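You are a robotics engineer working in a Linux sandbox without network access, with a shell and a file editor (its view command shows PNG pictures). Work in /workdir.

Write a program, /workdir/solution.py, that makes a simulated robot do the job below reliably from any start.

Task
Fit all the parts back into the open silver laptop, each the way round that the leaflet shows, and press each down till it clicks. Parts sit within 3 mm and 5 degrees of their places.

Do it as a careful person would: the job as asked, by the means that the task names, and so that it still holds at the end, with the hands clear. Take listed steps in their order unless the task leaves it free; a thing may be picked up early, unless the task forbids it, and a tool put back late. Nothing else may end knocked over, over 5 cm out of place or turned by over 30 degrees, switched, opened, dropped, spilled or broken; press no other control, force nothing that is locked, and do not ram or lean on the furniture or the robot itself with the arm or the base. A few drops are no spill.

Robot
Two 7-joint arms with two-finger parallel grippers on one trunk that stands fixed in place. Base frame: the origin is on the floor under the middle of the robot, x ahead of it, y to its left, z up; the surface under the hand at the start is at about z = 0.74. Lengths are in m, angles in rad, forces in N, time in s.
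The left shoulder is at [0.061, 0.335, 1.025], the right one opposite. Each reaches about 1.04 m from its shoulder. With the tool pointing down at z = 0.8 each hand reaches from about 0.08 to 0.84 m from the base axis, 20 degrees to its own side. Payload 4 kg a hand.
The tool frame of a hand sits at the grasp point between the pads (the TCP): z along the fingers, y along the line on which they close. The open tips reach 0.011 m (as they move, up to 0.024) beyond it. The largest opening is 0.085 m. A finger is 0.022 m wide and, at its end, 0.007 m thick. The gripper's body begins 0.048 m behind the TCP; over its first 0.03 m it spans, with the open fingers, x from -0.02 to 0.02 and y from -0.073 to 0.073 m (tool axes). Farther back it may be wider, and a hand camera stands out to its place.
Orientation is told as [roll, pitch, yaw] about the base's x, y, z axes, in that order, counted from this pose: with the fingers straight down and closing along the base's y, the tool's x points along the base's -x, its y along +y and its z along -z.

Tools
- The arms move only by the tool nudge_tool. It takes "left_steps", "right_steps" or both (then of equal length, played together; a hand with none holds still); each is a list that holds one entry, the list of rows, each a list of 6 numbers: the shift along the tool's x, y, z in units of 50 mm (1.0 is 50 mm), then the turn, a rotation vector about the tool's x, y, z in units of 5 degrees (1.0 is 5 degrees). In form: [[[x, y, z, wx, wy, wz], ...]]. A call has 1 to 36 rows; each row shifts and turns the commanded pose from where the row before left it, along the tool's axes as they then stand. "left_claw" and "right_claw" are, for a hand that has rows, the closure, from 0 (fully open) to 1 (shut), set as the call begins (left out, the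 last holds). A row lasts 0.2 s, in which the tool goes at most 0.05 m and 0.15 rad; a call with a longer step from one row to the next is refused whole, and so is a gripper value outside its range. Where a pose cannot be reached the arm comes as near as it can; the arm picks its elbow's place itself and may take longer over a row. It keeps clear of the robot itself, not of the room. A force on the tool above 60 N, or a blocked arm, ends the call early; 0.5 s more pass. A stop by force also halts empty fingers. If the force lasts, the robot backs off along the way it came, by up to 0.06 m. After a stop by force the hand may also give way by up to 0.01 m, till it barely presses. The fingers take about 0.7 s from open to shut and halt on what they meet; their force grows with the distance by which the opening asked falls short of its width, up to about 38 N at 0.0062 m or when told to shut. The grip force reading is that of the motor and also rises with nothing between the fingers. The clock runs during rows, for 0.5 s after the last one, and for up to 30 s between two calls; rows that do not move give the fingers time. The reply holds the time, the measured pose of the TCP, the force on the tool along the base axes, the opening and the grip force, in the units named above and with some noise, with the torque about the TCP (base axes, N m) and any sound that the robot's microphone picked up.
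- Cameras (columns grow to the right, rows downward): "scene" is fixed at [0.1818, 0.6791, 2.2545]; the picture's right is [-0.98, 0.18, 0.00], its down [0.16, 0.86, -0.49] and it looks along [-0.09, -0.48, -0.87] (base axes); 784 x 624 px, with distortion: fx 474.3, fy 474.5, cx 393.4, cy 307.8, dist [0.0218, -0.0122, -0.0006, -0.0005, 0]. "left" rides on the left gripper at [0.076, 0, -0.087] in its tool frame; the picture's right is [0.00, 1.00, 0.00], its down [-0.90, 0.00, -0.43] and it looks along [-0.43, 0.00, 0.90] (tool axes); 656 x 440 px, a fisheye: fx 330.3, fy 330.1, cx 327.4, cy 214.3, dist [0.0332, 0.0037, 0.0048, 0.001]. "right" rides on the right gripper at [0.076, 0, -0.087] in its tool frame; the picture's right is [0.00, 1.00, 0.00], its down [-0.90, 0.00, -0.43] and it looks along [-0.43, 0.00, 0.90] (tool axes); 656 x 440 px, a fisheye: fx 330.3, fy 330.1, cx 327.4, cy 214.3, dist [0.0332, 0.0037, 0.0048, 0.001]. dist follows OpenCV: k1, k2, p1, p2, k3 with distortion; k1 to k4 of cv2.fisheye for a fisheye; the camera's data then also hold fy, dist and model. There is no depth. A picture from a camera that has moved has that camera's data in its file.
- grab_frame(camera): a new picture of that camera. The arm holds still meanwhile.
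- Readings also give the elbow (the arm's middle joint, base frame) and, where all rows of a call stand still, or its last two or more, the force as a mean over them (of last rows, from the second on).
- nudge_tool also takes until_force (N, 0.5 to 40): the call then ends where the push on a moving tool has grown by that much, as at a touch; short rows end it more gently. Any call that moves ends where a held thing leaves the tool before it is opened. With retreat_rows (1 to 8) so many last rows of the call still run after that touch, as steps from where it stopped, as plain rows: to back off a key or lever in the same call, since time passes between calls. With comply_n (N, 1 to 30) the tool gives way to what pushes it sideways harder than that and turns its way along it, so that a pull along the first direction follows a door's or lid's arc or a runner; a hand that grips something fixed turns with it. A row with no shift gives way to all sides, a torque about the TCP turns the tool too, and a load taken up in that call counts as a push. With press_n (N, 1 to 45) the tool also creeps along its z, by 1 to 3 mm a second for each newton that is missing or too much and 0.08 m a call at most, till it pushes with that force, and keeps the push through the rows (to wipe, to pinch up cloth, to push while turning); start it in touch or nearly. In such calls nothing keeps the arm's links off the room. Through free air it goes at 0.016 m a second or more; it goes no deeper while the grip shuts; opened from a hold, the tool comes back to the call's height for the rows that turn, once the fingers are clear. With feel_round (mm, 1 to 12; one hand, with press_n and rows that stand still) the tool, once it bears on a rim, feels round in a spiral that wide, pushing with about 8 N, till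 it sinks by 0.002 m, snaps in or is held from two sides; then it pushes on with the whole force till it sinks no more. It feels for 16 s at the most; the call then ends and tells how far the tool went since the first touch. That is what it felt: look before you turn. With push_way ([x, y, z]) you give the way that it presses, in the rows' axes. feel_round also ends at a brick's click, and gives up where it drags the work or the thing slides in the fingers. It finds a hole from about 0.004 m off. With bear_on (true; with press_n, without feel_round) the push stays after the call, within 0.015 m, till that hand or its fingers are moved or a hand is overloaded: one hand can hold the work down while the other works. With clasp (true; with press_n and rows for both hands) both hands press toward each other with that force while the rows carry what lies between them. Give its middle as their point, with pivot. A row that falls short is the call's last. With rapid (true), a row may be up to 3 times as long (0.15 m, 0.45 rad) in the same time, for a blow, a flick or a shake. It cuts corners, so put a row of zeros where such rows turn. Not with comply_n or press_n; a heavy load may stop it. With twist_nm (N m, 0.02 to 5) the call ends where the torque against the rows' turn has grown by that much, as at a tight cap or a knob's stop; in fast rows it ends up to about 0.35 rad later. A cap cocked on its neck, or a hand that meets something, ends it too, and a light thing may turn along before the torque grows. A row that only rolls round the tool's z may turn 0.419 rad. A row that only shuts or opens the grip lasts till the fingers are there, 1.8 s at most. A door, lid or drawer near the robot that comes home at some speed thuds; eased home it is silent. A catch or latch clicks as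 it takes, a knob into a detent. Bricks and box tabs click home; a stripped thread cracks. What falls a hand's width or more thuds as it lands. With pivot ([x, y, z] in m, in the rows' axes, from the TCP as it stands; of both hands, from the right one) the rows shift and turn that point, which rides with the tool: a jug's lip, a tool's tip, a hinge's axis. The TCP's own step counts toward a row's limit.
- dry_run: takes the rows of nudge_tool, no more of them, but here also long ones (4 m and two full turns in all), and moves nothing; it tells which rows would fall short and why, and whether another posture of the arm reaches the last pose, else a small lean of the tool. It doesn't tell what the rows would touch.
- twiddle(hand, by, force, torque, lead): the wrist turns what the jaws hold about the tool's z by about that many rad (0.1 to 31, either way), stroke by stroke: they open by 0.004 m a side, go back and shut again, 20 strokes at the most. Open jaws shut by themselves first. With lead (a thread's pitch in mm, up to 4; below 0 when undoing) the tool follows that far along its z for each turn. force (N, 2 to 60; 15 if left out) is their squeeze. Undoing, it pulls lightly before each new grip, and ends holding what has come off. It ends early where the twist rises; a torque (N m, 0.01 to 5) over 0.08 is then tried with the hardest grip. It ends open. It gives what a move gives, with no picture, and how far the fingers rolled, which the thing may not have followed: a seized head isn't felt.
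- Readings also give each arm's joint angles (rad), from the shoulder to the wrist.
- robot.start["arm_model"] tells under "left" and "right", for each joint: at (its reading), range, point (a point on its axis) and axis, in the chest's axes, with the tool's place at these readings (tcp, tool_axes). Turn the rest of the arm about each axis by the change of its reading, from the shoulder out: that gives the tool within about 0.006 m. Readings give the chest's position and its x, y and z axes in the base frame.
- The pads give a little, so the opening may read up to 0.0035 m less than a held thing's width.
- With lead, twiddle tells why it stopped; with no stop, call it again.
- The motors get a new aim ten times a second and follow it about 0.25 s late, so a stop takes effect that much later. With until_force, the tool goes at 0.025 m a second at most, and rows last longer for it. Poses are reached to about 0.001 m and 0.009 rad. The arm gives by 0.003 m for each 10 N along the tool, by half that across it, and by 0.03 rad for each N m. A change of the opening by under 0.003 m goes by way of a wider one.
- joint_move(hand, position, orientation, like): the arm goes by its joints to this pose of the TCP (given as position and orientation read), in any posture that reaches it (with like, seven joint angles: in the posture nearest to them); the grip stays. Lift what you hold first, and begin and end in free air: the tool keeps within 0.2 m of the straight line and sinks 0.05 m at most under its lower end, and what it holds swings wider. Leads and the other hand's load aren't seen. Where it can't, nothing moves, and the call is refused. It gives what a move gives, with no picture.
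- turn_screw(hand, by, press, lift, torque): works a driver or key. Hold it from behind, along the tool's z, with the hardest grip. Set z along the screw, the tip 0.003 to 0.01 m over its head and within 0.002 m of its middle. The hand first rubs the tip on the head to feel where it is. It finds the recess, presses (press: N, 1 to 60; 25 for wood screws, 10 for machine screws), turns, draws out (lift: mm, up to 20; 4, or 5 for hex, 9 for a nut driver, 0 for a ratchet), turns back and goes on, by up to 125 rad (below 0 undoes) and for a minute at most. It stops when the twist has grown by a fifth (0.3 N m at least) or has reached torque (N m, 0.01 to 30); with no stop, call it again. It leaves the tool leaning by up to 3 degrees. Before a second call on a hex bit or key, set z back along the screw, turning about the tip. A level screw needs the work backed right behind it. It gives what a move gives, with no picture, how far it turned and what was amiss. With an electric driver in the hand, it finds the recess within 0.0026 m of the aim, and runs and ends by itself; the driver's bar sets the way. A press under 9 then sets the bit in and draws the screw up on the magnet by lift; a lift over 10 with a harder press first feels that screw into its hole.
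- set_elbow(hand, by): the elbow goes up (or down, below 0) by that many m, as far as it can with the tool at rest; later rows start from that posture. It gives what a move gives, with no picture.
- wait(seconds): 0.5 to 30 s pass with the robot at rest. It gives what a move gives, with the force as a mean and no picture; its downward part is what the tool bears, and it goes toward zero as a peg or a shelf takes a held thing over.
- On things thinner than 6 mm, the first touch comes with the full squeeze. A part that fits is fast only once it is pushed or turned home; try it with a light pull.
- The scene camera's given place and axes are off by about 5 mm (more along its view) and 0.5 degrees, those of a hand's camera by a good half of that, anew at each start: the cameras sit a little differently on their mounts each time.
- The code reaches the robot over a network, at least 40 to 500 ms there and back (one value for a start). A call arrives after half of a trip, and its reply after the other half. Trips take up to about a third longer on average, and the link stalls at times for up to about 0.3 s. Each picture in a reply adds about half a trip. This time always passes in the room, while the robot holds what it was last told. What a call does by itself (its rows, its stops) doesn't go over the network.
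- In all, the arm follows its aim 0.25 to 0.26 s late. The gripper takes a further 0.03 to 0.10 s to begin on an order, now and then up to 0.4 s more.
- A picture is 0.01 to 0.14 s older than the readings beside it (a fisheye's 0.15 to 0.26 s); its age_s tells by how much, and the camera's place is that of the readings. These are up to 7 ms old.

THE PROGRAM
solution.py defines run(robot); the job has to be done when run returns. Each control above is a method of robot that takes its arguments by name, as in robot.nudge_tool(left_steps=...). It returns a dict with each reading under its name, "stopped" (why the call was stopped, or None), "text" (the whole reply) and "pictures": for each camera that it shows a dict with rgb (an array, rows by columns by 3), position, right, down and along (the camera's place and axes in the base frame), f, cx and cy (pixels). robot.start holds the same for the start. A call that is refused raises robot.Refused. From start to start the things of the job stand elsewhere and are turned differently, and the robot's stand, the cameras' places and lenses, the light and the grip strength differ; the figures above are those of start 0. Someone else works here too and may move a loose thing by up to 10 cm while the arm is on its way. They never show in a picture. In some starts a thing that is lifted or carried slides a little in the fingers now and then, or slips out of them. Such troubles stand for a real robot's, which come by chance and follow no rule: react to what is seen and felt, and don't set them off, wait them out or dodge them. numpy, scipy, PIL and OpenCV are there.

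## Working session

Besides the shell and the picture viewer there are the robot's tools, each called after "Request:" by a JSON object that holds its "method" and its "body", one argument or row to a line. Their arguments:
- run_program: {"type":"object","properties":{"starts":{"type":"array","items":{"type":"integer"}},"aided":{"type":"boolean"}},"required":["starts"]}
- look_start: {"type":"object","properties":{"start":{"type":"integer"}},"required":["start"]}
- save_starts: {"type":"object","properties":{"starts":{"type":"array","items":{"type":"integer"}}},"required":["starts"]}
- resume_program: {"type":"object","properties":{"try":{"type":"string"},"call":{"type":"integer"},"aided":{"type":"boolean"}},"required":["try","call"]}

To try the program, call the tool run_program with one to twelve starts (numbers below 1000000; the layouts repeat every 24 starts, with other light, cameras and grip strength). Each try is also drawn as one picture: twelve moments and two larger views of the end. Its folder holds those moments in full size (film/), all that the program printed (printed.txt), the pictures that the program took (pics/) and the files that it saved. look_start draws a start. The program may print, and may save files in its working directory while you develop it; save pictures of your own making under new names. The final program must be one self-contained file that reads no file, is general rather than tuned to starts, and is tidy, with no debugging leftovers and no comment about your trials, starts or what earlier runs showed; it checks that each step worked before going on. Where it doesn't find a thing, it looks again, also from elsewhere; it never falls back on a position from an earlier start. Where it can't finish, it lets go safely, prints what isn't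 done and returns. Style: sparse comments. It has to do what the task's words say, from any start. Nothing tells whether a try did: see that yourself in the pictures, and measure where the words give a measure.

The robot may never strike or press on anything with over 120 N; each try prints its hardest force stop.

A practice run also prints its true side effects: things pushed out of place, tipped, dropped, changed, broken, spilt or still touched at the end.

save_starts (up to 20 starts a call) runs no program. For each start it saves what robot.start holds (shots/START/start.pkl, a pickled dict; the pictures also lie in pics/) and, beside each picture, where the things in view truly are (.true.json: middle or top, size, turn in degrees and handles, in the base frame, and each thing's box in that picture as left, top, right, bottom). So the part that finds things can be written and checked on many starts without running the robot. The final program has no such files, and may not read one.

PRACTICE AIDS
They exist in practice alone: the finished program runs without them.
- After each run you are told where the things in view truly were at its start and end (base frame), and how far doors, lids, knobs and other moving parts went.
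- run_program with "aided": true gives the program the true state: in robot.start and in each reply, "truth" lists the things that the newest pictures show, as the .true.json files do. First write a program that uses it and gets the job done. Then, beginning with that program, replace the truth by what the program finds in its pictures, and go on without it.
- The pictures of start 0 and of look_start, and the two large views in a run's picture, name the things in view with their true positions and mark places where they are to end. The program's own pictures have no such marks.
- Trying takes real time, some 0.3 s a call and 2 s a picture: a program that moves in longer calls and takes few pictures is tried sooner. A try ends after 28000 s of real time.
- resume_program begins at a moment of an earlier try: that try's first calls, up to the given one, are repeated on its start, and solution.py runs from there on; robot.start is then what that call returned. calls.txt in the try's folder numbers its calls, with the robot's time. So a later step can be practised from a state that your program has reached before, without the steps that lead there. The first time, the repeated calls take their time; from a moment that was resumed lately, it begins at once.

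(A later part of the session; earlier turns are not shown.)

```bash
cd /workdir && cat dev/p3_vision.py dev/p4_arm.py
```

```text
# Vision. A hand's frame has its origin at the TCP and is level when the fingers point down.

TOOL = np.diag([-1.0, 1, -1, 1])
LENS = pose((-0.0763, 0, 0.0869), np.pi / 2, (np.pi - 0.4448, 0))
TONES = np.array([[1 / 3, 1 / 3, 1 / 3], [1.2, -1.2, 0], [0.45, 0.45, -0.9]], np.float32)
# Leeway of a fitted pose: x, y, z in mm, then turns about them in degrees.
LYING, ANYHOW = (5, 5, 0.01, 0.01, 0.01, 5), (5, 5, 5, 4, 4, 5)
GRIPPED, SLID = np.array([(3, 1, 0.4, 0.4, 0.8, 0.5), (0.7, 0.7, 1.2, 1, 5, 0.5)])
# How far edges are sought in the rounds of a fit, in pixels.
NARROW, BROAD = (6, 4, 2.5), (14, 9, 6, 4, 2.5)


def tip_depth(opening):
    """How far the finger tips reach beyond the TCP; they swing on links."""
    return np.sqrt(0.0572 ** 2 - (opening / 2 - 0.0054) ** 2) - 0.0328


def nudged(frame, change):
    return frame @ pose(change[:3], change[5], change[3:5])


class View:
    """A picture from a hand camera. The array mount holds that camera's mounting error."""

    def __init__(self, picture, hand, opening, mount):
        self.hand, self.mount = hand, mount
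        self.focal = np.array([picture['f'], picture.get('fy', picture['f'])])
        self.centre = np.array([picture['cx'], picture['cy']])
        self.dist = np.array(picture['dist'][:4])
        self.image = picture['rgb'].astype(np.float32)
        self.free = np.zeros(self.image.shape[:2], np.uint8)
        self.free[3:-45, 3:-3] = 1
        pad, tip = opening / 2, tip_depth(opening)
        finger = [(pad - 0.001, 0.001), (pad + 0.008, 0.001), (pad + 0.017, -0.02),
                  (pad + 0.02, -0.04), (pad - 0.001, -0.04)]
        links = [(pad, -0.042), (pad + 0.036, -0.042), (0.075, -0.09), (0.003, -0.085)]
        for side, (half, profile) in itertools.product((1, -1), ((0.012, finger), (0.02, links))):
            points = [(x, side * y, -tip - z) for x in (-half, half) for y, z in profile]
            self.free = self.without([apply(hand, points)]).free

    @property
    def lens(self):
        return nudged(self.hand @ LENS, self.mount)

    def project(self, points):
        local = apply(inv(self.lens), points)
        off_axis = np.hypot(local[..., 0], local[..., 1]) + 1e-12
        angle = np.arctan2(off_axis, local[..., 2])
        bent = angle * np.polyval([*self.dist[::-1], 1], angle ** 2)
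        return local[..., :2] * (bent / off_axis)[..., None] * self.focal + self.centre

    def without(self, bodies):
        """The same view with these convex bodies masked out."""
        view = copy.copy(self)
        view.free = self.free.copy()
        for body in bodies:
            filled = (body[:, None] + body[None]).reshape(-1, 3) / 2
            hull = cv2.convexHull(np.clip(self.project(filled), -2000, 2000).astype(np.int32))
            cv2.fillConvexPoly(view.free, hull, 0)
            cv2.polylines(view.free, [hull], True, 0, 5)
        return view


def sample(image, pixels, how=cv2.INTER_LINEAR):
    return cv2.remap(image, np.clip(pixels, -9999, 9999).astype(np.float32), None, how)


def top_view(views, centre, reach, scale):
    """Stitch the views on the level plane through centre; columns run along x, rows along y."""
    xs, ys = (c + np.arange(-int(r / scale), int(r / scale) + 1) * scale for c, r in zip(centre, reach))
    points = np.stack([*np.meshgrid(xs, ys), np.full((len(ys), len(xs)), centre[2])], -1)
    image, best = np.zeros(points.shape, np.float32), np.zeros(points.shape[:2])
    for view in views:
        pixels, offset = view.project(points), points - view.lens[:3, 3]
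        height = abs(offset[0, 0, 2])
        merit = sample(view.free, pixels, cv2.INTER_NEAREST) * height / np.linalg.norm(offset, axis=-1) ** 3
        soft = cv2.GaussianBlur(view.image, (0, 0), max(0.3, 0.35 * scale * view.focal[0] / height))
        image = np.where((merit > best)[..., None], sample(soft, pixels), image)
        best = np.maximum(best, merit)
    return points, image, (best > 0).astype(np.float32)


def white_balance(view):
    """Gains that give the mat, the greener half of what is seen on the bench, its own colour."""
    _, image, seen = top_view([view], (0.55, 0, BENCH_Z), (0.3, 0.48), 0.005)
    colours = image[seen > 0]
    green = colours[:, 1] / (colours[:, 0] + colours[:, 2] + 1)
    return np.float32(MAT / np.median(colours[green > np.median(green)], 0))


def likeness(both, spread_a, spread_b):
    """A correlation that also asks for similar contrast."""
    return both / (0.7 * np.sqrt(spread_a * spread_b) + 0.15 * (spread_a + spread_b))


def match(views, model, centre, reach, scale, yaws, ground, shown=0.6):
    """Yield (likeness, pose), the best first, for a level model whose foot is within reach of centre."""
    margin = 1.04 * model.radius + 0.003 + 2 * scale
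    points, image, valid = top_view(views, np.add(centre, (0, 0, model.height)), np.add(reach, margin), scale)
    tones = image @ TONES.T * valid[..., None]
    shape = [fft.next_fast_len(n, True) for n in valid.shape]
    seen = fft.rfft2(np.array([*tones.transpose(2, 0, 1), (tones ** 2).sum(-1), valid]), shape)
    best = turned = None
    for yaw in yaws:
        drawn, weight = model.draw(yaw, scale, ground)
        drawn = cv2.GaussianBlur(drawn, (0, 0), 0.6) @ TONES.T
        layers = np.array([*drawn.transpose(2, 0, 1), (drawn ** 2).sum(-1), np.ones_like(weight)])
        want = fft.rfft2(layers * weight, shape).conj()
        size = len(weight)
        sums = fft.irfft2(np.array([(seen[:3] * want[:3]).sum(0), seen[0] * want[4], seen[4] * want[0],
                                    seen[3] * want[4], seen[4] * want[3], seen[4] * want[4]]), shape)
        sums = sums[:, :valid.shape[0] - size + 1, :valid.shape[1] - size + 1]
        share = sums[5] / weight.sum()
        both, a, b, aa, bb = sums[:5] / np.maximum(sums[5], 1)
        score = likeness(both - a * b, np.maximum(aa - a * a, 1), np.maximum(bb - b * b, 1))
        score = np.where(share > shown, score - 0.1 * (1 - share), -1)
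        if best is None:
            best, turned = np.full(score.shape, -2.0), np.zeros(score.shape)
        turned[score > best] = yaw
        best = np.maximum(best, score)
    while best.max() > -2:
        row, column = np.unravel_index(best.argmax(), best.shape)
        x, y, _ = points[row + size // 2, column + size // 2]
        yield best[row, column], pose((x, y, centre[2]), turned[row, column])
        cv2.circle(best, (int(column), int(row)), int(0.02 / scale), -2, -1)


def find_edges(view, model, place, span):
    """Model points, the pixels of their edges within span pixels, the normals there, and weights."""
    outward = np.cross(model.half, (0, 0, 1))
    facing = ((apply(inv(place), view.lens[:3, 3]) - model.middle) * outward).sum(1) > 0
    points = model.middle - np.outer(model.wall * facing, (0, 0, 1))
    pixels = view.project(apply(place, points))
    along = (view.project(apply(place, points + model.half)) - view.project(apply(place, points - model.half))) / 2
    normal = along[:, ::-1] * (-1, 1) / (np.linalg.norm(along, axis=1, keepdims=True) + 1e-9)
    steps = np.arange(-span - 1, span + 1.1, 0.5)
    lines = pixels[:, None] + normal[:, None] * steps[:, None]
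    profile = np.mean([sample(view.image, lines + along[:, None] * t, cv2.INTER_CUBIC)
                       for t in np.linspace(-0.8, 0.8, 7)], 0)
    slope = cv2.GaussianBlur(profile[:, :-2] - profile[:, 2:], (5, 1), 1.0)
    strength = np.where(model.contrast.any(1)[:, None], (slope * model.contrast[:, None]).sum(-1),
                        np.linalg.norm(slope, axis=-1))
    before, here, after = strength[:, :-2], strength[:, 1:-1], strength[:, 2:]
    peaks = (here > before) & (here >= after) & (here > 2.5)
    merit = peaks * np.sqrt(np.abs(here)) * np.exp(-(steps[2:-2] / span) ** 2)
    pick = (np.arange(len(points)), merit.argmax(1))
    bend = np.minimum(before[pick] + after[pick] - 2 * here[pick], -1e-6)
    offset = steps[2:-2][pick[1]] + np.clip(0.25 * (before[pick] - after[pick]) / bend, -0.5, 0.5)
    ends = pixels[:, None] + along[:, None] * np.array([[-0.8], [0], [0.8]])
    visible = sample(view.free, ends, cv2.INTER_NEAREST).all(1)
    weight = peaks[pick] * np.sqrt(np.clip(here[pick] / 20, 0, 1) * np.clip(np.linalg.norm(along, axis=1) / 4, 0, 1))
    weight *= np.where(model.wall * facing > 0, 0.5, 1)
    return points[visible], (pixels + normal * offset[:, None])[visible], normal[visible], weight[visible]


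def fit(views, model, place, slack, mount=None, spans=NARROW):
    """Fit a pose to the edges in the views, within the leeway slack.

    Gives the pose and the share of its edges that were seen, in the direction where that is least.
    A given mounting error is fitted in place.
    """
    leeway = np.r_[np.multiply(slack[:3], MM), np.radians(slack[3:])]
    mount_leeway = np.array([0.004] * 3 + [0.006] * 3)
    state = np.zeros(6) if mount is None else np.r_[np.zeros(6), mount / mount_leeway]

    def misses(state):
        if mount is not None:
            mount[:] = state[6:] * mount_leeway
        moved = nudged(place, state[:6] * leeway)
        return np.concatenate([((view.project(apply(moved, points)) - pixels) * normal).sum(1)
                               for view, (points, pixels, normal, _) in zip(views, edges)])

    for span in spans:
        edges = [find_edges(view, model, nudged(place, state[:6] * leeway), span) for view in views]
        weight = np.concatenate([edge[3] for edge in edges])
        for width in (span, span / 3, span / 5):
            trust = weight / np.sqrt(1 + (misses(state) / width) ** 2)
            state = least_squares(lambda s: np.r_[misses(s) * trust, s], state, max_nfev=3, method='trf',
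                                  x_scale=100).x
    normals = np.concatenate([edge[2] for edge in edges])
    tolerance = max(1.2, 0.7 * MM * views[0].focal[0] / np.linalg.norm((views[0].lens - place)[:3, 3]))
    close = normals[(np.abs(misses(state)) < tolerance) & (weight > 0)]
    overall = len(close) / (len(normals) + 1) * np.eye(2)
    shares = np.linalg.solve(normals.T @ normals + 3 * np.eye(2), close.T @ close + 3 * overall)
    return nudged(place, state[:6] * leeway), np.linalg.eigvals(shares).real.min()


Sighting = namedtuple('Sighting', 'merit place')
NOTHING = Sighting(0, None)


def best_of(sightings):
    return max(sightings, key=lambda sighting: sighting.merit, default=NOTHING)


def colours_seen(view, model, place):
    pixels = view.project(apply(place, model.dots))[None]
    return sample(view.image, pixels)[0], sample(view.free, pixels, cv2.INTER_NEAREST)[0] > 0


def clearest(views, model, place):
    return max(views, key=lambda view: colours_seen(view, model, place)[1].mean() ** 2
               / np.linalg.norm(view.lens[:3, 3] - place[:3, 3]))


def sight(view, model, guess, slack):
    """Fit a pose and rate it from 0 to 1 by its edges and its colours."""
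    if colours_seen(view, model, guess)[1].mean() < 0.25:
        return NOTHING
    place, support = fit([view], model, guess, slack)
    colours, shown = colours_seen(view, model, place)
    if shown.mean() < 0.25:
        return NOTHING
    a, b = (c[shown] @ TONES.T - (c[shown].mean(), 0, 0) for c in (colours, model.colours))
    alike = likeness((a * b).sum(), (a * a).sum(), (b * b).sum())
    return Sighting(0.6 * support + 0.4 * alike, place)


def on_wrong_ground(view, model, place, ground):
    ring = box(*np.c_[model.low - 0.008, model.high + 0.008].ravel() / MM, 8) * MM
    red, green, _ = np.median(sample(view.image, view.project(apply(place, ring @ np.eye(2, 3)))[None])[0], 0)
    return (red > green) != (ground[0] > ground[1])


def recognise(views, kind, centre, reach, levels, count=1, allowed=lambda place: True):
    """The best sighting of a part within reach of centre; levels are (height, colour of the ground)."""
    model, best = kind.model, NOTHING
    scale = np.clip(model.radius / 16, 0.0012, 0.004)
    turns = int(min(2.5 * model.radius / scale, 60) / kind.symmetry) + 1
    yaws = np.arange(turns) / turns * 2 * np.pi / kind.symmetry
    for height, ground in levels:
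        slack = LYING if ground else ANYHOW
        guesses = match(views, model, (*centre[:2], BENCH_Z + height), reach, scale, yaws, ground)
        for score, guess in itertools.islice((pair for pair in guesses if allowed(pair[1])), count):
            view = clearest(views, model, guess)
            found = sight(view, model, guess, slack)
            if found.merit > max(best.merit - 0.15, 0.3):
                ways = (1, 2, 3) if np.ptp(model.high - model.low) < 0.005 else (2,)
                turned = [found.place @ pose(yaw=k * np.pi / 2) for k in ways if kind.symmetry == 1]
                merit, place = best_of([found, *(sight(view, model, other, slack) for other in turned)])
                doubt = 0.15 * on_wrong_ground(view, model, place, ground) if ground else 0.03
                best = best_of([best, Sighting(merit + 0.2 * (max(score, 0) - 0.7) - doubt, place)])
    return best



# Moving an arm.

UPPER_ARM, FOREARM, WRIST = 0.4208, 0.3143, 0.3095
SHORTEST, LONGEST, ACROSS = 0.31, 0.724, 1.15
WIDEST, FINGER = 0.085, 0.011


class Mishap(Exception):
    """A step did not go as planned."""


@functools.lru_cache(None)
def hand_balls(opening):
    """Balls (x, y, z, radius) round the fingers, their links, the gripper, the wrist and the camera."""
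    pad, tip = opening / 2 / MM, tip_depth(opening) / MM
    paired = [(8, pad + 3, 3 - tip, 5), (7, pad + 5, 18 - tip, 6), (6, pad + 10, 35 - tip, 10),
              (5, pad + 24, 51 - tip, 8), (0, pad / 2 + 41, 64 - tip, 9), (0, 59, 80 - tip, 10),
              (0, 58, 96 - tip, 11), (0, pad / 2 + 10, 55, 21)]
    single = [(0, 0, 100, 44), (0, 0, 140, 44), (0, 0, 185, 50), (0, 0, 245, 52), (0, 0, 310, 62),
              (-78, 0, 97, 27), (-50, 0, 130, 27)]
    return MM * np.array([(i * x, j * y, z, r) for x, y, z, r in paired for i in (1, -1) for j in (1, -1)] + single)


def angle_between(a, b):
    return np.arccos(np.clip(((a[:3, :3] * b[:3, :3]).sum() - 1) / 2, -1, 1))


def blend(start, end, share):
    return pose(start[:3, 3] + share * (end[:3, 3] - start[:3, 3]),
                yaw_of(start) + share * wrap(yaw_of(end) - yaw_of(start)),
                lean_of(start) + share * (lean_of(end) - lean_of(start)))


def between(start, end, step):
    """Poses on the straight line from start to end, without the start."""
    count = int(max(np.linalg.norm((end - start)[:3, 3]) / step, angle_between(start, end) / 0.1)) + 1
    return [blend(start, end, k / count) for k in range(1, count + 1)]


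def taken_from(picture):
    lens = pose(picture['position'])
    lens[:3, :3] = Rotation.from_matrix(np.array([picture['right'], picture['down'], picture['along']]).T).as_matrix()
    return lens @ inv(LENS)


class Arm:
    def __init__(self, robot, name, readings):
        self.robot, self.name, self.readings = robot, name, readings
        self.side = 1 if name == 'left' else -1
        joints = robot.start['arm_model'][name]['point']
        self.shoulder = np.add(robot.start['chest position'], [*joints[0][:2], joints[1][2]])
        self.aim = self.hand
        self.mount = np.zeros(6)
        self.balance = np.ones(3, np.float32)
        self.clicks = 0

    def read(self, what):
        return self.readings[f'{self.name}_{what}']

    @property
    def hand(self):
        out = pose(self.read('position'))
        out[:3, :3] = Rotation.from_euler('xyz', self.read('orientation')).as_matrix()
        return out

    def wrist(self, hand):
        """Distance, bearing and height of the wrist from the shoulder."""
        x, y, z = hand[:3, 3] + WRIST * hand[:3, 2] - self.shoulder
        return np.array([np.hypot(x, y), np.arctan2(y, x), z])

    def under_wrist(self, distance, bearing, z, yaw, lean=(0, 0)):
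        hand = pose((0, 0, z), yaw, lean)
        hand[:2, 3] = self.shoulder[:2] + distance * np.array([np.cos(bearing), np.sin(bearing)]) - WRIST * hand[:2, 2]
        return hand

    def posture(self, hand):
        """With the elbow up: the arm's stretch, the wrist's bend and the last joint's turn from its end."""
        distance, bearing, height = self.wrist(hand)
        stretch = np.hypot(distance, height)
        fold = np.arccos(np.clip((FOREARM ** 2 + stretch ** 2 - UPPER_ARM ** 2) / (2 * FOREARM * stretch), -1, 1))
        forearm = hand[:3, :3].T @ pose(yaw=bearing, lean=(0, fold - np.arctan2(distance, -height)))[:3, :3]
        return stretch, forearm[2, 0], self.side * np.arctan2(forearm[1, 2], -forearm[0, 2]) % (2 * np.pi)

    def ease(self, hand):
        """About how many metres a pose lies inside the arm's limits."""
        stretch, bend, twist = self.posture(hand)
        return min(LONGEST - stretch, stretch - SHORTEST, 0.05 * (bend - 0.33), 0.03 * (2.85 - abs(twist - np.pi)),
                   0.3 * (ACROSS + self.side * self.wrist(hand)[1]))

    def swing(self, start, end):
        """Poses that take the wrist round the shoulder and turn the hand as its last joint allows."""
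        first, last = (np.r_[self.wrist(hand)[:2], hand[2, 3], yaw_of(hand), lean_of(hand)] for hand in (start, end))
        rough = self.side * (self.posture(end)[2] - self.posture(start)[2]) + last[1] - first[1]
        last[3] = first[3] + rough + wrap(last[3] - first[3] - rough)
        change = np.abs(last - first)
        length = np.linalg.norm([change[0], max(first[0], last[0]) * change[1], change[2]])
        length += WRIST * (np.hypot(*change[4:]) + change[3] * max(tilt_of(start), tilt_of(end)))
        count = int(max(length / 0.045, (change[3] + np.hypot(*change[4:])) / 0.14)) + 1
        return [self.under_wrist(*row[:4], row[4:]) for row in np.linspace(first, last, count + 1)[1:]]

    def listen(self, reply):
        """Count the catches that took, less those that popped open."""
        sounds = str(reply.get('heard'))
        self.clicks += ('snap' in sounds or 'click' in sounds) - ('pop' in sounds)
        return reply

    def play(self, path, opening=None, **options):
        """Go through the poses; gives the reason if the move was stopped."""
        if opening is not None:
            options[f'{self.name}_claw'] = float(np.clip(1 - opening / WIDEST, 0, 1))
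        for first in range(0, len(path), 36):
            poses, rows = [self.aim, *path[first:first + 36]], []
            for a, b in zip(poses, poses[1:]):
                step = TOOL @ inv(a) @ b @ TOOL
                turn = Rotation.from_matrix(step[:3, :3]).as_rotvec(degrees=True)
                rows.append(np.r_[step[:3, 3] / 0.05, turn / 5].round(7).tolist())
            reply = self.robot.nudge_tool(**{f'{self.name}_steps': [rows]}, **options)
            self.readings.update(self.listen(reply))
            self.aim = poses[-1]
            if reply['stopped']:
                self.aim = self.hand if 'measured' in reply['stopped'] else self.stopping_point(poses)
                return reply['stopped']
        return None

    def stopping_point(self, poses):
        hand, points = self.hand, []
        for a, b in zip(poses, poses[1:]):
            way = (b - a)[:3] * (0.1, 0.1, 0.1, 1)
            gone = (hand - a)[:3] * (0.1, 0.1, 0.1, 1)
            points.append(blend(a, b, np.clip((gone * way).sum() / ((way * way).sum() + 1e-12), -3, 3)))
        misses = [np.linalg.norm((hand - point)[:3] * (0.1, 0.1, 0.1, 1)) for point in points]
        return points[np.argmin(misses)] if min(misses) < 0.004 else hand

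    def follow(self, path, opening=None):
        stopped = self.play(path, opening)
        if stopped:
            raise Mishap(stopped)

    def line(self, end, step=0.012):
        return between(self.aim, end, step)

    def touch(self, depth, force, step=0.001):
        """Sink until the push has grown by force; tells whether it did."""
        return bool(self.play(self.line(shifted(self.aim, z=-depth), step), until_force=force))

    def view(self, picture):
        view = View(picture, blend(self.hand, taken_from(picture), 0.5), self.read('opening'), self.mount)
        view.image *= self.balance
        return view

    def look(self):
        """A picture; it is taken again if the hand was still creeping."""
        for again in (False, True):
            if again:
                self.play([self.aim])
            picture = self.listen(self.robot.grab_frame(camera=self.name))['pictures'][self.name]
            creep = pose((0, 0, 0.06)) @ inv(self.hand) @ taken_from(picture) @ pose((0, 0, -0.06))
            if apart(creep, pose()) < MM and angle_between(creep, pose()) < 0.007:
                break
        return self.view(picture)
```

```bash
cd /workdir && cat dev/p5_scene.py dev/p6_plan.py
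```

```text
# What lies where.

LEAFLET = np.array([(x, y, z) for y in (-0.21, 0.21) for x, z in ((0, 0), (0.195, 0), (0.15, 0.265), (0.195, 0.265))])
REST_HEIGHT = 0.014
LEVELS = [(0, MAT), (REST_HEIGHT, PINK), (0.013, None)]
GLIMPSED, SURE = 0.6, 0.65


class Part:
    def __init__(self, kind):
        self.kind, self.model = kind, kind.model
        self.place = self.last_seen = self.bay = None
        self.failures = Counter()

    @contextlib.contextmanager
    def trying(self, hold):
        """Count a mishap against the hold, so that another one is preferred next time."""
        try:
            yield
        except Mishap:
            self.failures[hold.arm, hold.grip] += 1
            raise

    def turned_like(self, place, other):
        """Of the poses that look the same as place, the one that is turned most like other."""
        if other is None or self.kind.symmetry == 1:
            return place
        turn = wrap(yaw_of(other) - yaw_of(place))
        return place @ pose(yaw=turn - wrap(turn, np.pi) if self.kind.symmetry == 2 else turn)

    def seen_at(self, place):
        place = place if tilt_of(place) > 0.04 else levelled(place)
        self.place = self.last_seen = self.turned_like(place, self.last_seen)

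    def offset(self, place, other):
        """How far, seen from above, the part's corners lie apart in the two poses."""
        return np.linalg.norm((apply(place, self.model.corners) - apply(other, self.model.corners))[:, :2], axis=1).max()


def footprint(model, place, margin=0.0):
    counts = ((model.high - model.low + 2 * margin) / 0.012).astype(int) + 2
    xs, ys = map(np.linspace, model.low - margin, model.high + margin, counts)
    return apply(place, [(x, y, 0) for x in xs for y in ys])


def covers(model, place, points, margin=0.0):
    local = apply(inv(place), points)[..., :2]
    return ((local > model.low - margin) & (local < model.high + margin)).all(-1)


def patches(mask, size):
    """What is left of a mask without all that is narrower than size."""
    return cv2.morphologyEx(mask.astype(np.uint8), cv2.MORPH_OPEN, np.ones((size, size))) > 0


class Scene:
    CENTRE, REACH, MAPPED, CELL_SIZE = (0.6, 0, BENCH_Z), (0.42, 0.65), (0.55, 0.8), 0.005

    def __init__(self):
        self.parts = [Part(kind) for kind in LEAFLET_ORDER for _ in kind.bays]
        self.laptop = self.leaflet = None
        self.cells = top_view([], self.CENTRE, self.MAPPED, self.CELL_SIZE)[0]
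        self.bare = np.zeros(self.cells.shape[:2], bool)
        self.foreign = ~self.bare

    def seat(self, bay):
        return self.laptop @ pose(np.multiply(bay, MM))

    def open_bays(self, kind):
        return [bay for bay in kind.bays if all(part.bay != bay for part in self.parts)]

    def loose(self, but=None):
        return [part for part in self.parts if part is not but and not part.bay and part.place is not None]

    def lies_at(self, height, place):
        return (abs(place[2, 3] - BENCH_Z - height) < 0.0025 and tilt_of(place) < 0.01
                and not covers(LAPTOP, self.laptop, place[:3, 3]))

    def fit_laptop(self, views, guesses, slack=LYING):
        found = NOTHING
        for guess, spans in itertools.product(guesses, (NARROW, BROAD)):
            bodies = [apply(guess, part.model.corners + np.multiply(part.bay, MM)) for part in self.parts if part.bay]
            place, support = fit([clearest(views, LAPTOP, guess).without(bodies)], LAPTOP, guess, slack, spans=spans)
            found = best_of([found, Sighting(support, place)])
        if found.merit > GLIMPSED:
            self.laptop = pose((*found.place[:2, 3], BENCH_Z), yaw_of(found.place))
        return found.merit > GLIMPSED

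    def find_laptop(self, views):
        fitted = [Face(face.outline + part.bay[:2], face.z, face.colour, None)
                  for part in self.parts if part.bay for face in part.model.faces]
        guesses = match(views, Model(14, LAPTOP.faces + fitted, piece=50), self.CENTRE, (0.3, 0.4), 0.004,
                        np.radians(range(0, 360, 3)), MAT, shown=0.25)
        return self.fit_laptop(views, [guess for _, guess in itertools.islice(guesses, 3)], ANYHOW)

    def find_leaflet(self, views):
        score, place = next(match(views, LEAFLET_EDGE, (0.78, 0, BENCH_Z), (0.22, 0.4), 0.004,
                                  np.radians(np.arange(-36, 37, 1.5)), None, shown=0.5))
        if score > 0.6:
            self.leaflet = place
        return score > 0.6

    def find_part(self, part, views, centre=CENTRE, reach=REACH, levels=LEVELS, least=GLIMPSED):
        def allowed(place):
            return (self.on_map(self.foreign, apply(place, part.model.dots)).mean() < 0.4
                    and all(apart(place, twin) > 0.02 for twin in twins))

        twins = [self.seat(bay) for bay in part.kind.bays if bay not in self.open_bays(part.kind)]
        twins += [other.place for other in self.loose(part) if other.kind is part.kind]
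        views = self.past_leaflet(views)
        if max(reach) > 0.05:
            self.map_mat(views, 0.08)
        found = recognise(views, part.kind, centre, reach, levels, 1 if max(reach) < 0.05 else 4, allowed)
        if part.last_seen is not None and len(views) == 1:
            merit, place = sight(views[0], part.model, part.last_seen, LYING)
            found = best_of([found, Sighting(merit + 0.1 * (not part.failures), place)])
        if found.merit > least:
            part.seen_at(found.place)
            self.bare |= covers(part.model, part.place, self.cells, 0.016) & self.lies_at(0, part.place)
        return found.merit > least

    def past_leaflet(self, views):
        return [view.without([apply(self.leaflet, LEAFLET)]) for view in views]

    def map_mat(self, views, width):
        """Note the bare mat. All else that is wider than width stays foreign: the floor and other people's work."""
        image = top_view(views, self.CENTRE, self.MAPPED, self.CELL_SIZE)[1]
        red, green, blue = image.transpose(2, 0, 1)
        mat = (green > 1.05 * np.maximum(red, blue)) & (green < 1.35 * np.minimum(red, blue)) & (green > 60)
        labels = cv2.connectedComponents((~patches(~patches(mat, 3), 3)).astype(np.uint8), connectivity=4)[1]
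        self.bare |= (labels > 0) & (np.bincount(labels.ravel())[labels] > 400)
        self.bare |= covers(LAPTOP, self.laptop, self.cells, 0.016)
        self.foreign &= patches(~self.bare, round(width / self.CELL_SIZE) | 1)

    def on_map(self, values, points):
        cells = (np.reshape(points, (1, -1, 3)) - self.cells[0, 0])[..., :2] / self.CELL_SIZE
        return sample(values.astype(np.float32), cells)

    def find_parts(self, views):
        self.map_mat(self.past_leaflet(views), 0.19)
        beside = [view.without([apply(self.laptop, LAPTOP.corners[::2])]) for view in views]
        for part in self.parts:
            self.find_part(part, beside, levels=LEVELS[:2])

    def room(self, part):
        """A function that gives the least distance of points from anything on the mat but this part."""
        free = self.bare & ~covers(LAPTOP, self.laptop, self.cells)
        for other in self.loose(part):
            free &= ~covers(other.model, other.place, self.cells)
        distance = cv2.distanceTransform(free.astype(np.uint8), cv2.DIST_L2, 5) * self.CELL_SIZE
        return lambda points: self.on_map(distance, points).min()

    def clearance(self, hand, balls):
        """How far balls given in the hand's frame stay off the leaflet and its prop."""
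        if self.leaflet is None:
            return 1.0
        x, y, z = apply(inv(self.leaflet) @ hand, balls[:, :3]).T
        outside = np.max([0.5 * z - 0.866 * x, z - 0.265, x - 0.195], 0)
        beside = np.abs(y) - 0.21
        gaps = np.hypot(np.maximum(outside, 0), np.maximum(beside, 0)) + np.minimum(np.maximum(outside, beside), 0)
        return (gaps - balls[:, 3]).min()


# Planning. Costs are about one for every six degrees that the hand leans.

# A way to hold a part; frame is the hand's pose in the part's frame.
Hold = namedtuple('Hold', 'cost arm grip frame')
# The next thing to do with a part: 'insert' it in bay, 'shift' it to place, or 'rake' till the hand is at place.
Move = namedtuple('Move', 'cost action hold place bay', defaults=[None])
CARRY_Z = BENCH_Z + 0.053
OFF_LEAFLET = 0.005
NEVER = np.inf


def cheapest(options, count=None):
    return sorted((option for option in options if option[0] < NEVER), key=lambda option: option[0])[:count]


def grip_frame(grip, pitch):
    """The hand leaning about its closing line, with the tips' lower corner at the grip's height."""
    corner = np.sign(pitch) * FINGER
    inset = corner * max(0, 1 - abs(pitch) / 45) if grip.width else 0
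    return (pose(np.multiply((grip.x, grip.y, grip.tips), MM), np.radians(grip.turn))
            @ pose((inset, 0, 0), lean=(0, np.radians(pitch))) @ pose((-corner, 0, tip_depth(grip.width * MM))))


def wide(grip):
    return min(grip.width * MM + 0.012, WIDEST)


def hovering(hand, place):
    return shifted(hand, z=max(CARRY_Z - place[2, 3], 0.03))


class Planner:
    def __init__(self, scene, arms):
        self.scene, self.arms = scene, arms

    def margin(self, arm, hand, balls=hand_balls(WIDEST)):
        return min(arm.ease(hand), self.scene.clearance(hand, balls) - OFF_LEAFLET)

    def route(self, arm, end, balls):
        """The most direct way that stays in reach and off the leaflet."""
        def tucked(hand, farthest, lift):
            distance, bearing, _ = arm.wrist(hand)
            lift += max(0, (balls[:, :3] @ hand[2, :3]).min() - balls[:, 2].min())
            twist = np.clip(arm.posture(hand)[2], 0.4, 2 * np.pi - 0.4)
            return arm.under_wrist(np.clip(distance, 0.4, farthest), bearing, hand[2, 3] + lift,
                                   bearing + arm.side * twist)

        def passable(hand):
            return arm.ease(hand) > min(0, arm.ease(start), arm.ease(end)) - 0.004 and (
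                self.scene.clearance(hand, balls) > min(0.02, *(
                    0.8 * self.scene.clearance(stop, balls) + 0.05 * apart(stop, hand) - 0.001 for stop in (start, end))))

        start = arm.aim
        detours = [[]]
        for farthest, lift in ((0.68, 0.01), (0.56, 0.01), (0.66, 0.1), (0.5, 0.1)):
            ends = [tucked(hand, farthest, lift) for hand in (start, end)]
            detours += [ends[:1], ends[1:], ends]
        for detour in detours:
            stops = [start, *detour, end]
            path = [hand for a, b in zip(stops, stops[1:]) for hand in arm.swing(a, b)]
            if all(passable(hand) for a, b in zip([start, *path], path) for hand in (blend(a, b, 0.5), b)):
                return path
        raise Mishap('no clear way for the hand')

    def reach(self, hold, model, place, spare=0.0):
        """Cost and pose of the hand for a part at place; far out the part may be canted a little."""
        arm = hold.arm
        if arm.ease(place @ hold.frame) < -0.04:
            return NEVER, None
        turn, balls = pose(yaw=yaw_of(hold.frame)), hand_balls(wide(hold.grip))
        best = NEVER, None
        for roll in (0, 1.5, -1.5, 3, -3, 4.5, -4.5, 6, -6, 9, -9, 12, -12):
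            canted = turn @ pose(lean=(np.radians(roll), 0)) @ turn.T
            heights = apply(canted, model.corners[::2])[:, 2]
            cost = 0.3 * abs(roll) + 900 * np.ptp(heights)
            if np.ptp(heights) > 0.005 or cost >= best[0]:
                break
            hand = shifted(place @ canted @ hold.frame, z=-heights.min())
            above = hovering(hand, place)
            if min(arm.ease(hand), arm.ease(above)) < spare:
                continue
            gap = min(self.scene.clearance(one, balls) for one in np.linspace(hand, above, 7))
            cost += 400 * max(0, 0.015 - gap) + 15 * max(0, abs((hand @ LENS)[1, 3]) - 0.42)
            cost += max(0, abs(arm.posture(hand)[2] - np.pi) - 2.2)
            if gap > OFF_LEAFLET and cost < best[0]:
                best = cost, hand
        return best

    def holds(self, part, arms, grips):
        raised = self.scene.lies_at(REST_HEIGHT, part.place)
        for arm, grip, flip, pitch in itertools.product(arms, grips, (0, 180), range(-20, 45, 4)):
            grip = grip._replace(turn=grip.turn + flip)
            cost = grip.cost + max(pitch / 6, -pitch / 4) + 1.5 * part.failures[arm, grip]
            yield Hold(cost + 4 * (grip.tips < 0 and not raised), arm, grip, grip_frame(grip, pitch))

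    def effort(self, arm, hand):
        return 0.15 * abs(arm.posture(hand)[2] - arm.posture(arm.aim)[2]) + min(2 * angle_between(hand, arm.aim), 0.5)

    def seats(self, part):
        return [(bay, self.scene.seat(bay) @ pose(yaw=2 * np.pi * k / part.kind.symmetry))
                for bay in self.scene.open_bays(part.kind) for k in range(part.kind.symmetry)]

    def next_move(self, part):
        """Straight into a bay if one hold serves at both ends, else by way of a better place on the mat."""
        picks, puts, direct = [], [], []
        for hold in self.holds(part, self.arms, part.kind.grips):
            pick, hand = self.reach(hold, part.model, levelled(part.place))
            pick += 0 if hand is None else self.effort(hold.arm, hand)
            put, bay, seat = min(((self.reach(hold, part.model, seat)[0], bay, seat) for bay, seat in self.seats(part)),
                                 key=lambda option: option[0])
            picks.append((hold.cost + pick, hold))
            puts.append((hold.cost + put, hold))
            direct.append(Move(hold.cost + pick + put, 'insert', hold, seat, bay))
        picks, puts, moves = cheapest(picks, 5), cheapest(puts, 4), cheapest(direct, 1)
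        if not puts:
            raise Mishap('its bay is out of reach')
        puts = [put for put in puts if put[0] < puts[0][0] + 1.5]
        for cost, hold in picks:
            cost = cost - 0.7 * hold.cost + puts[0][0] + 3
            if all(cost < move.cost for move in moves):
                moves += [Move(cost, 'shift', hold, place) for place in self.stopover(part, hold, puts)]
        if all(move.cost > puts[0][0] + 7 for move in moves):
            moves += [move._replace(cost=puts[0][0] + max(7, move.cost - 4)) for move in self.rakes(part)]
        if not moves:
            raise Mishap('it lies out of reach')
        return cheapest(moves)[0]

    def stopover(self, part, hold, puts):
        """A free place, if there is one, where this hold can leave the part for one of the holds in puts."""
        room, model = self.scene.room(part), part.model
        spots = [spot for spot in self.scene.cells[::6, ::6].reshape(-1, 3) if spot[0] > 0.3 and room(spot[None]) > 0.04]
        spots.sort(key=lambda spot: np.linalg.norm(spot - part.place[:3, 3]) - 3 * min(room(spot[None]), 0.09))
        for spot, turn in itertools.product(spots, sorted(range(-150, 181, 30), key=abs)):
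            place = pose(spot, yaw_of(part.place) + np.radians(turn))
            if (hold.arm.ease(place @ hold.frame) > 0.004 and room(footprint(model, place)) > 0.028
                    and self.reach(hold, model, place, 0.004)[0] < 0.7
                    and any(self.reach(put, model, place, 0.005)[0] < 0.7 for _, put in puts)):
                return [place]
        return []

    def rakes(self, part):
        """The best way, if any, to draw a part nearer with the finger tips set down behind it."""
        room, model, moves = self.scene.room(part), part.model, []
        holds = [hold for hold in self.holds(part, self.arms, part.kind.grips) if tilt_of(hold.frame) < 0.5]
        for arm, turn in itertools.product(self.arms, range(0, 360, 90)):
            side = pose(yaw=np.radians(turn))
            x, y, _ = apply(side.T, model.corners).T
            middle = apply(side, (x.min() - 0.021, y.mean(), 0)) / MM
            grip = Grip(*middle[:2], turn, np.clip(0.7 * np.ptp(y) / MM - 12, 1, 70), 3.5, 0)
            frames = [grip_frame(grip, pitch) for pitch in range(4, 56, 4)]
            behind = apply(part.place @ side, [(x.min() - 0.02, y.mean() + k * grip.width * MM, 0) for k in (-0.5, 0.5)])

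            def best_hold(place):
                options = (Hold(tilt_of(frame) * 10, arm, grip, frame) for frame in frames)
                options = (hold._replace(cost=hold.cost + self.reach(hold, model, place)[0]) for hold in options)
                return next(iter(cheapest(options)), None)

            start = best_hold(part.place)
            if start is None or room(behind) < 0.01 or part.place[2, 3] > BENCH_Z + 0.004:
                continue
            for length, veer in itertools.product((0.04, 0.07, 0.1, 0.13, 0.16), (0, 0.35, -0.35)):
                way = (part.place @ side)[:3, :3] @ (length * np.cos(veer), length * np.sin(veer), 0)
                end = shifted(part.place, *way)
                pushed = end @ side @ pose((0.01, 0, 0)) @ side.T
                swept = np.vstack([footprint(model, shifted(part.place, *way * k)) for k in (0.25, 0.5, 0.75, 1)])
                if room(swept) > 0.008 and room(footprint(model, end)) > 0.018 and (finish := best_hold(pushed)):
                    gain = arm.wrist(part.place)[0] - arm.wrist(end)[0]
                    after = min(40 - 100 * gain if gain > 0.03 else NEVER,
                                *(hold.cost + self.reach(hold, model, end)[0] for hold in holds))
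                    moves.append(Move(start.cost + 20 * length + 3 * abs(veer) + after, 'rake', start,
                                      pushed @ finish.frame))
        return cheapest(moves, 1)

    def press_pose(self, part, spot):
        """An arm, and the pose of its hand with the shut tips on a spot of the part."""
        options = []
        for hold in self.holds(part, self.arms, [Grip(*spot[:2], turn, 0, spot[2], 0) for turn in (0, 45, 90, 135)]):
            arm, hand = hold.arm, part.place @ hold.frame
            if all(self.margin(arm, one, hand_balls(0)) > 0 for one in (hand, hovering(hand, part.place))):
                options.append((hold.cost + 6 * self.effort(arm, hand) + 10 * apart(arm.aim, hand), arm, hand))
        if not options:
            raise Mishap('it cannot be reached to press it')
        return cheapest(options)[0][1:]

    def vantage(self, arm, point, height):
        """A pose from which the camera sees the point well, or None."""
        options = []
        for yaw, pitch in itertools.product(np.radians(range(0, 360, 20)), np.radians((0, 12, 24, 36))):
            hand = pose(yaw=yaw, lean=(0, pitch))
            sight_line = apply(hand, (0.3, 0, -1))
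            hand[:3, 3] = point + height * sight_line / sight_line[2] - (hand @ LENS)[:3, 3]
            for back in (0, 0.05, 0.1, 0.15):
                distance, bearing, _ = arm.wrist(hand)
                near = arm.under_wrist(distance - back, bearing, hand[2, 3], yaw, (0, pitch))
                if self.margin(arm, near) > 0.004:
                    options.append((4 * pitch + 30 * back + 3 * self.effort(arm, near), near))
        return next((hand for _, hand in cheapest(options)), None)
```

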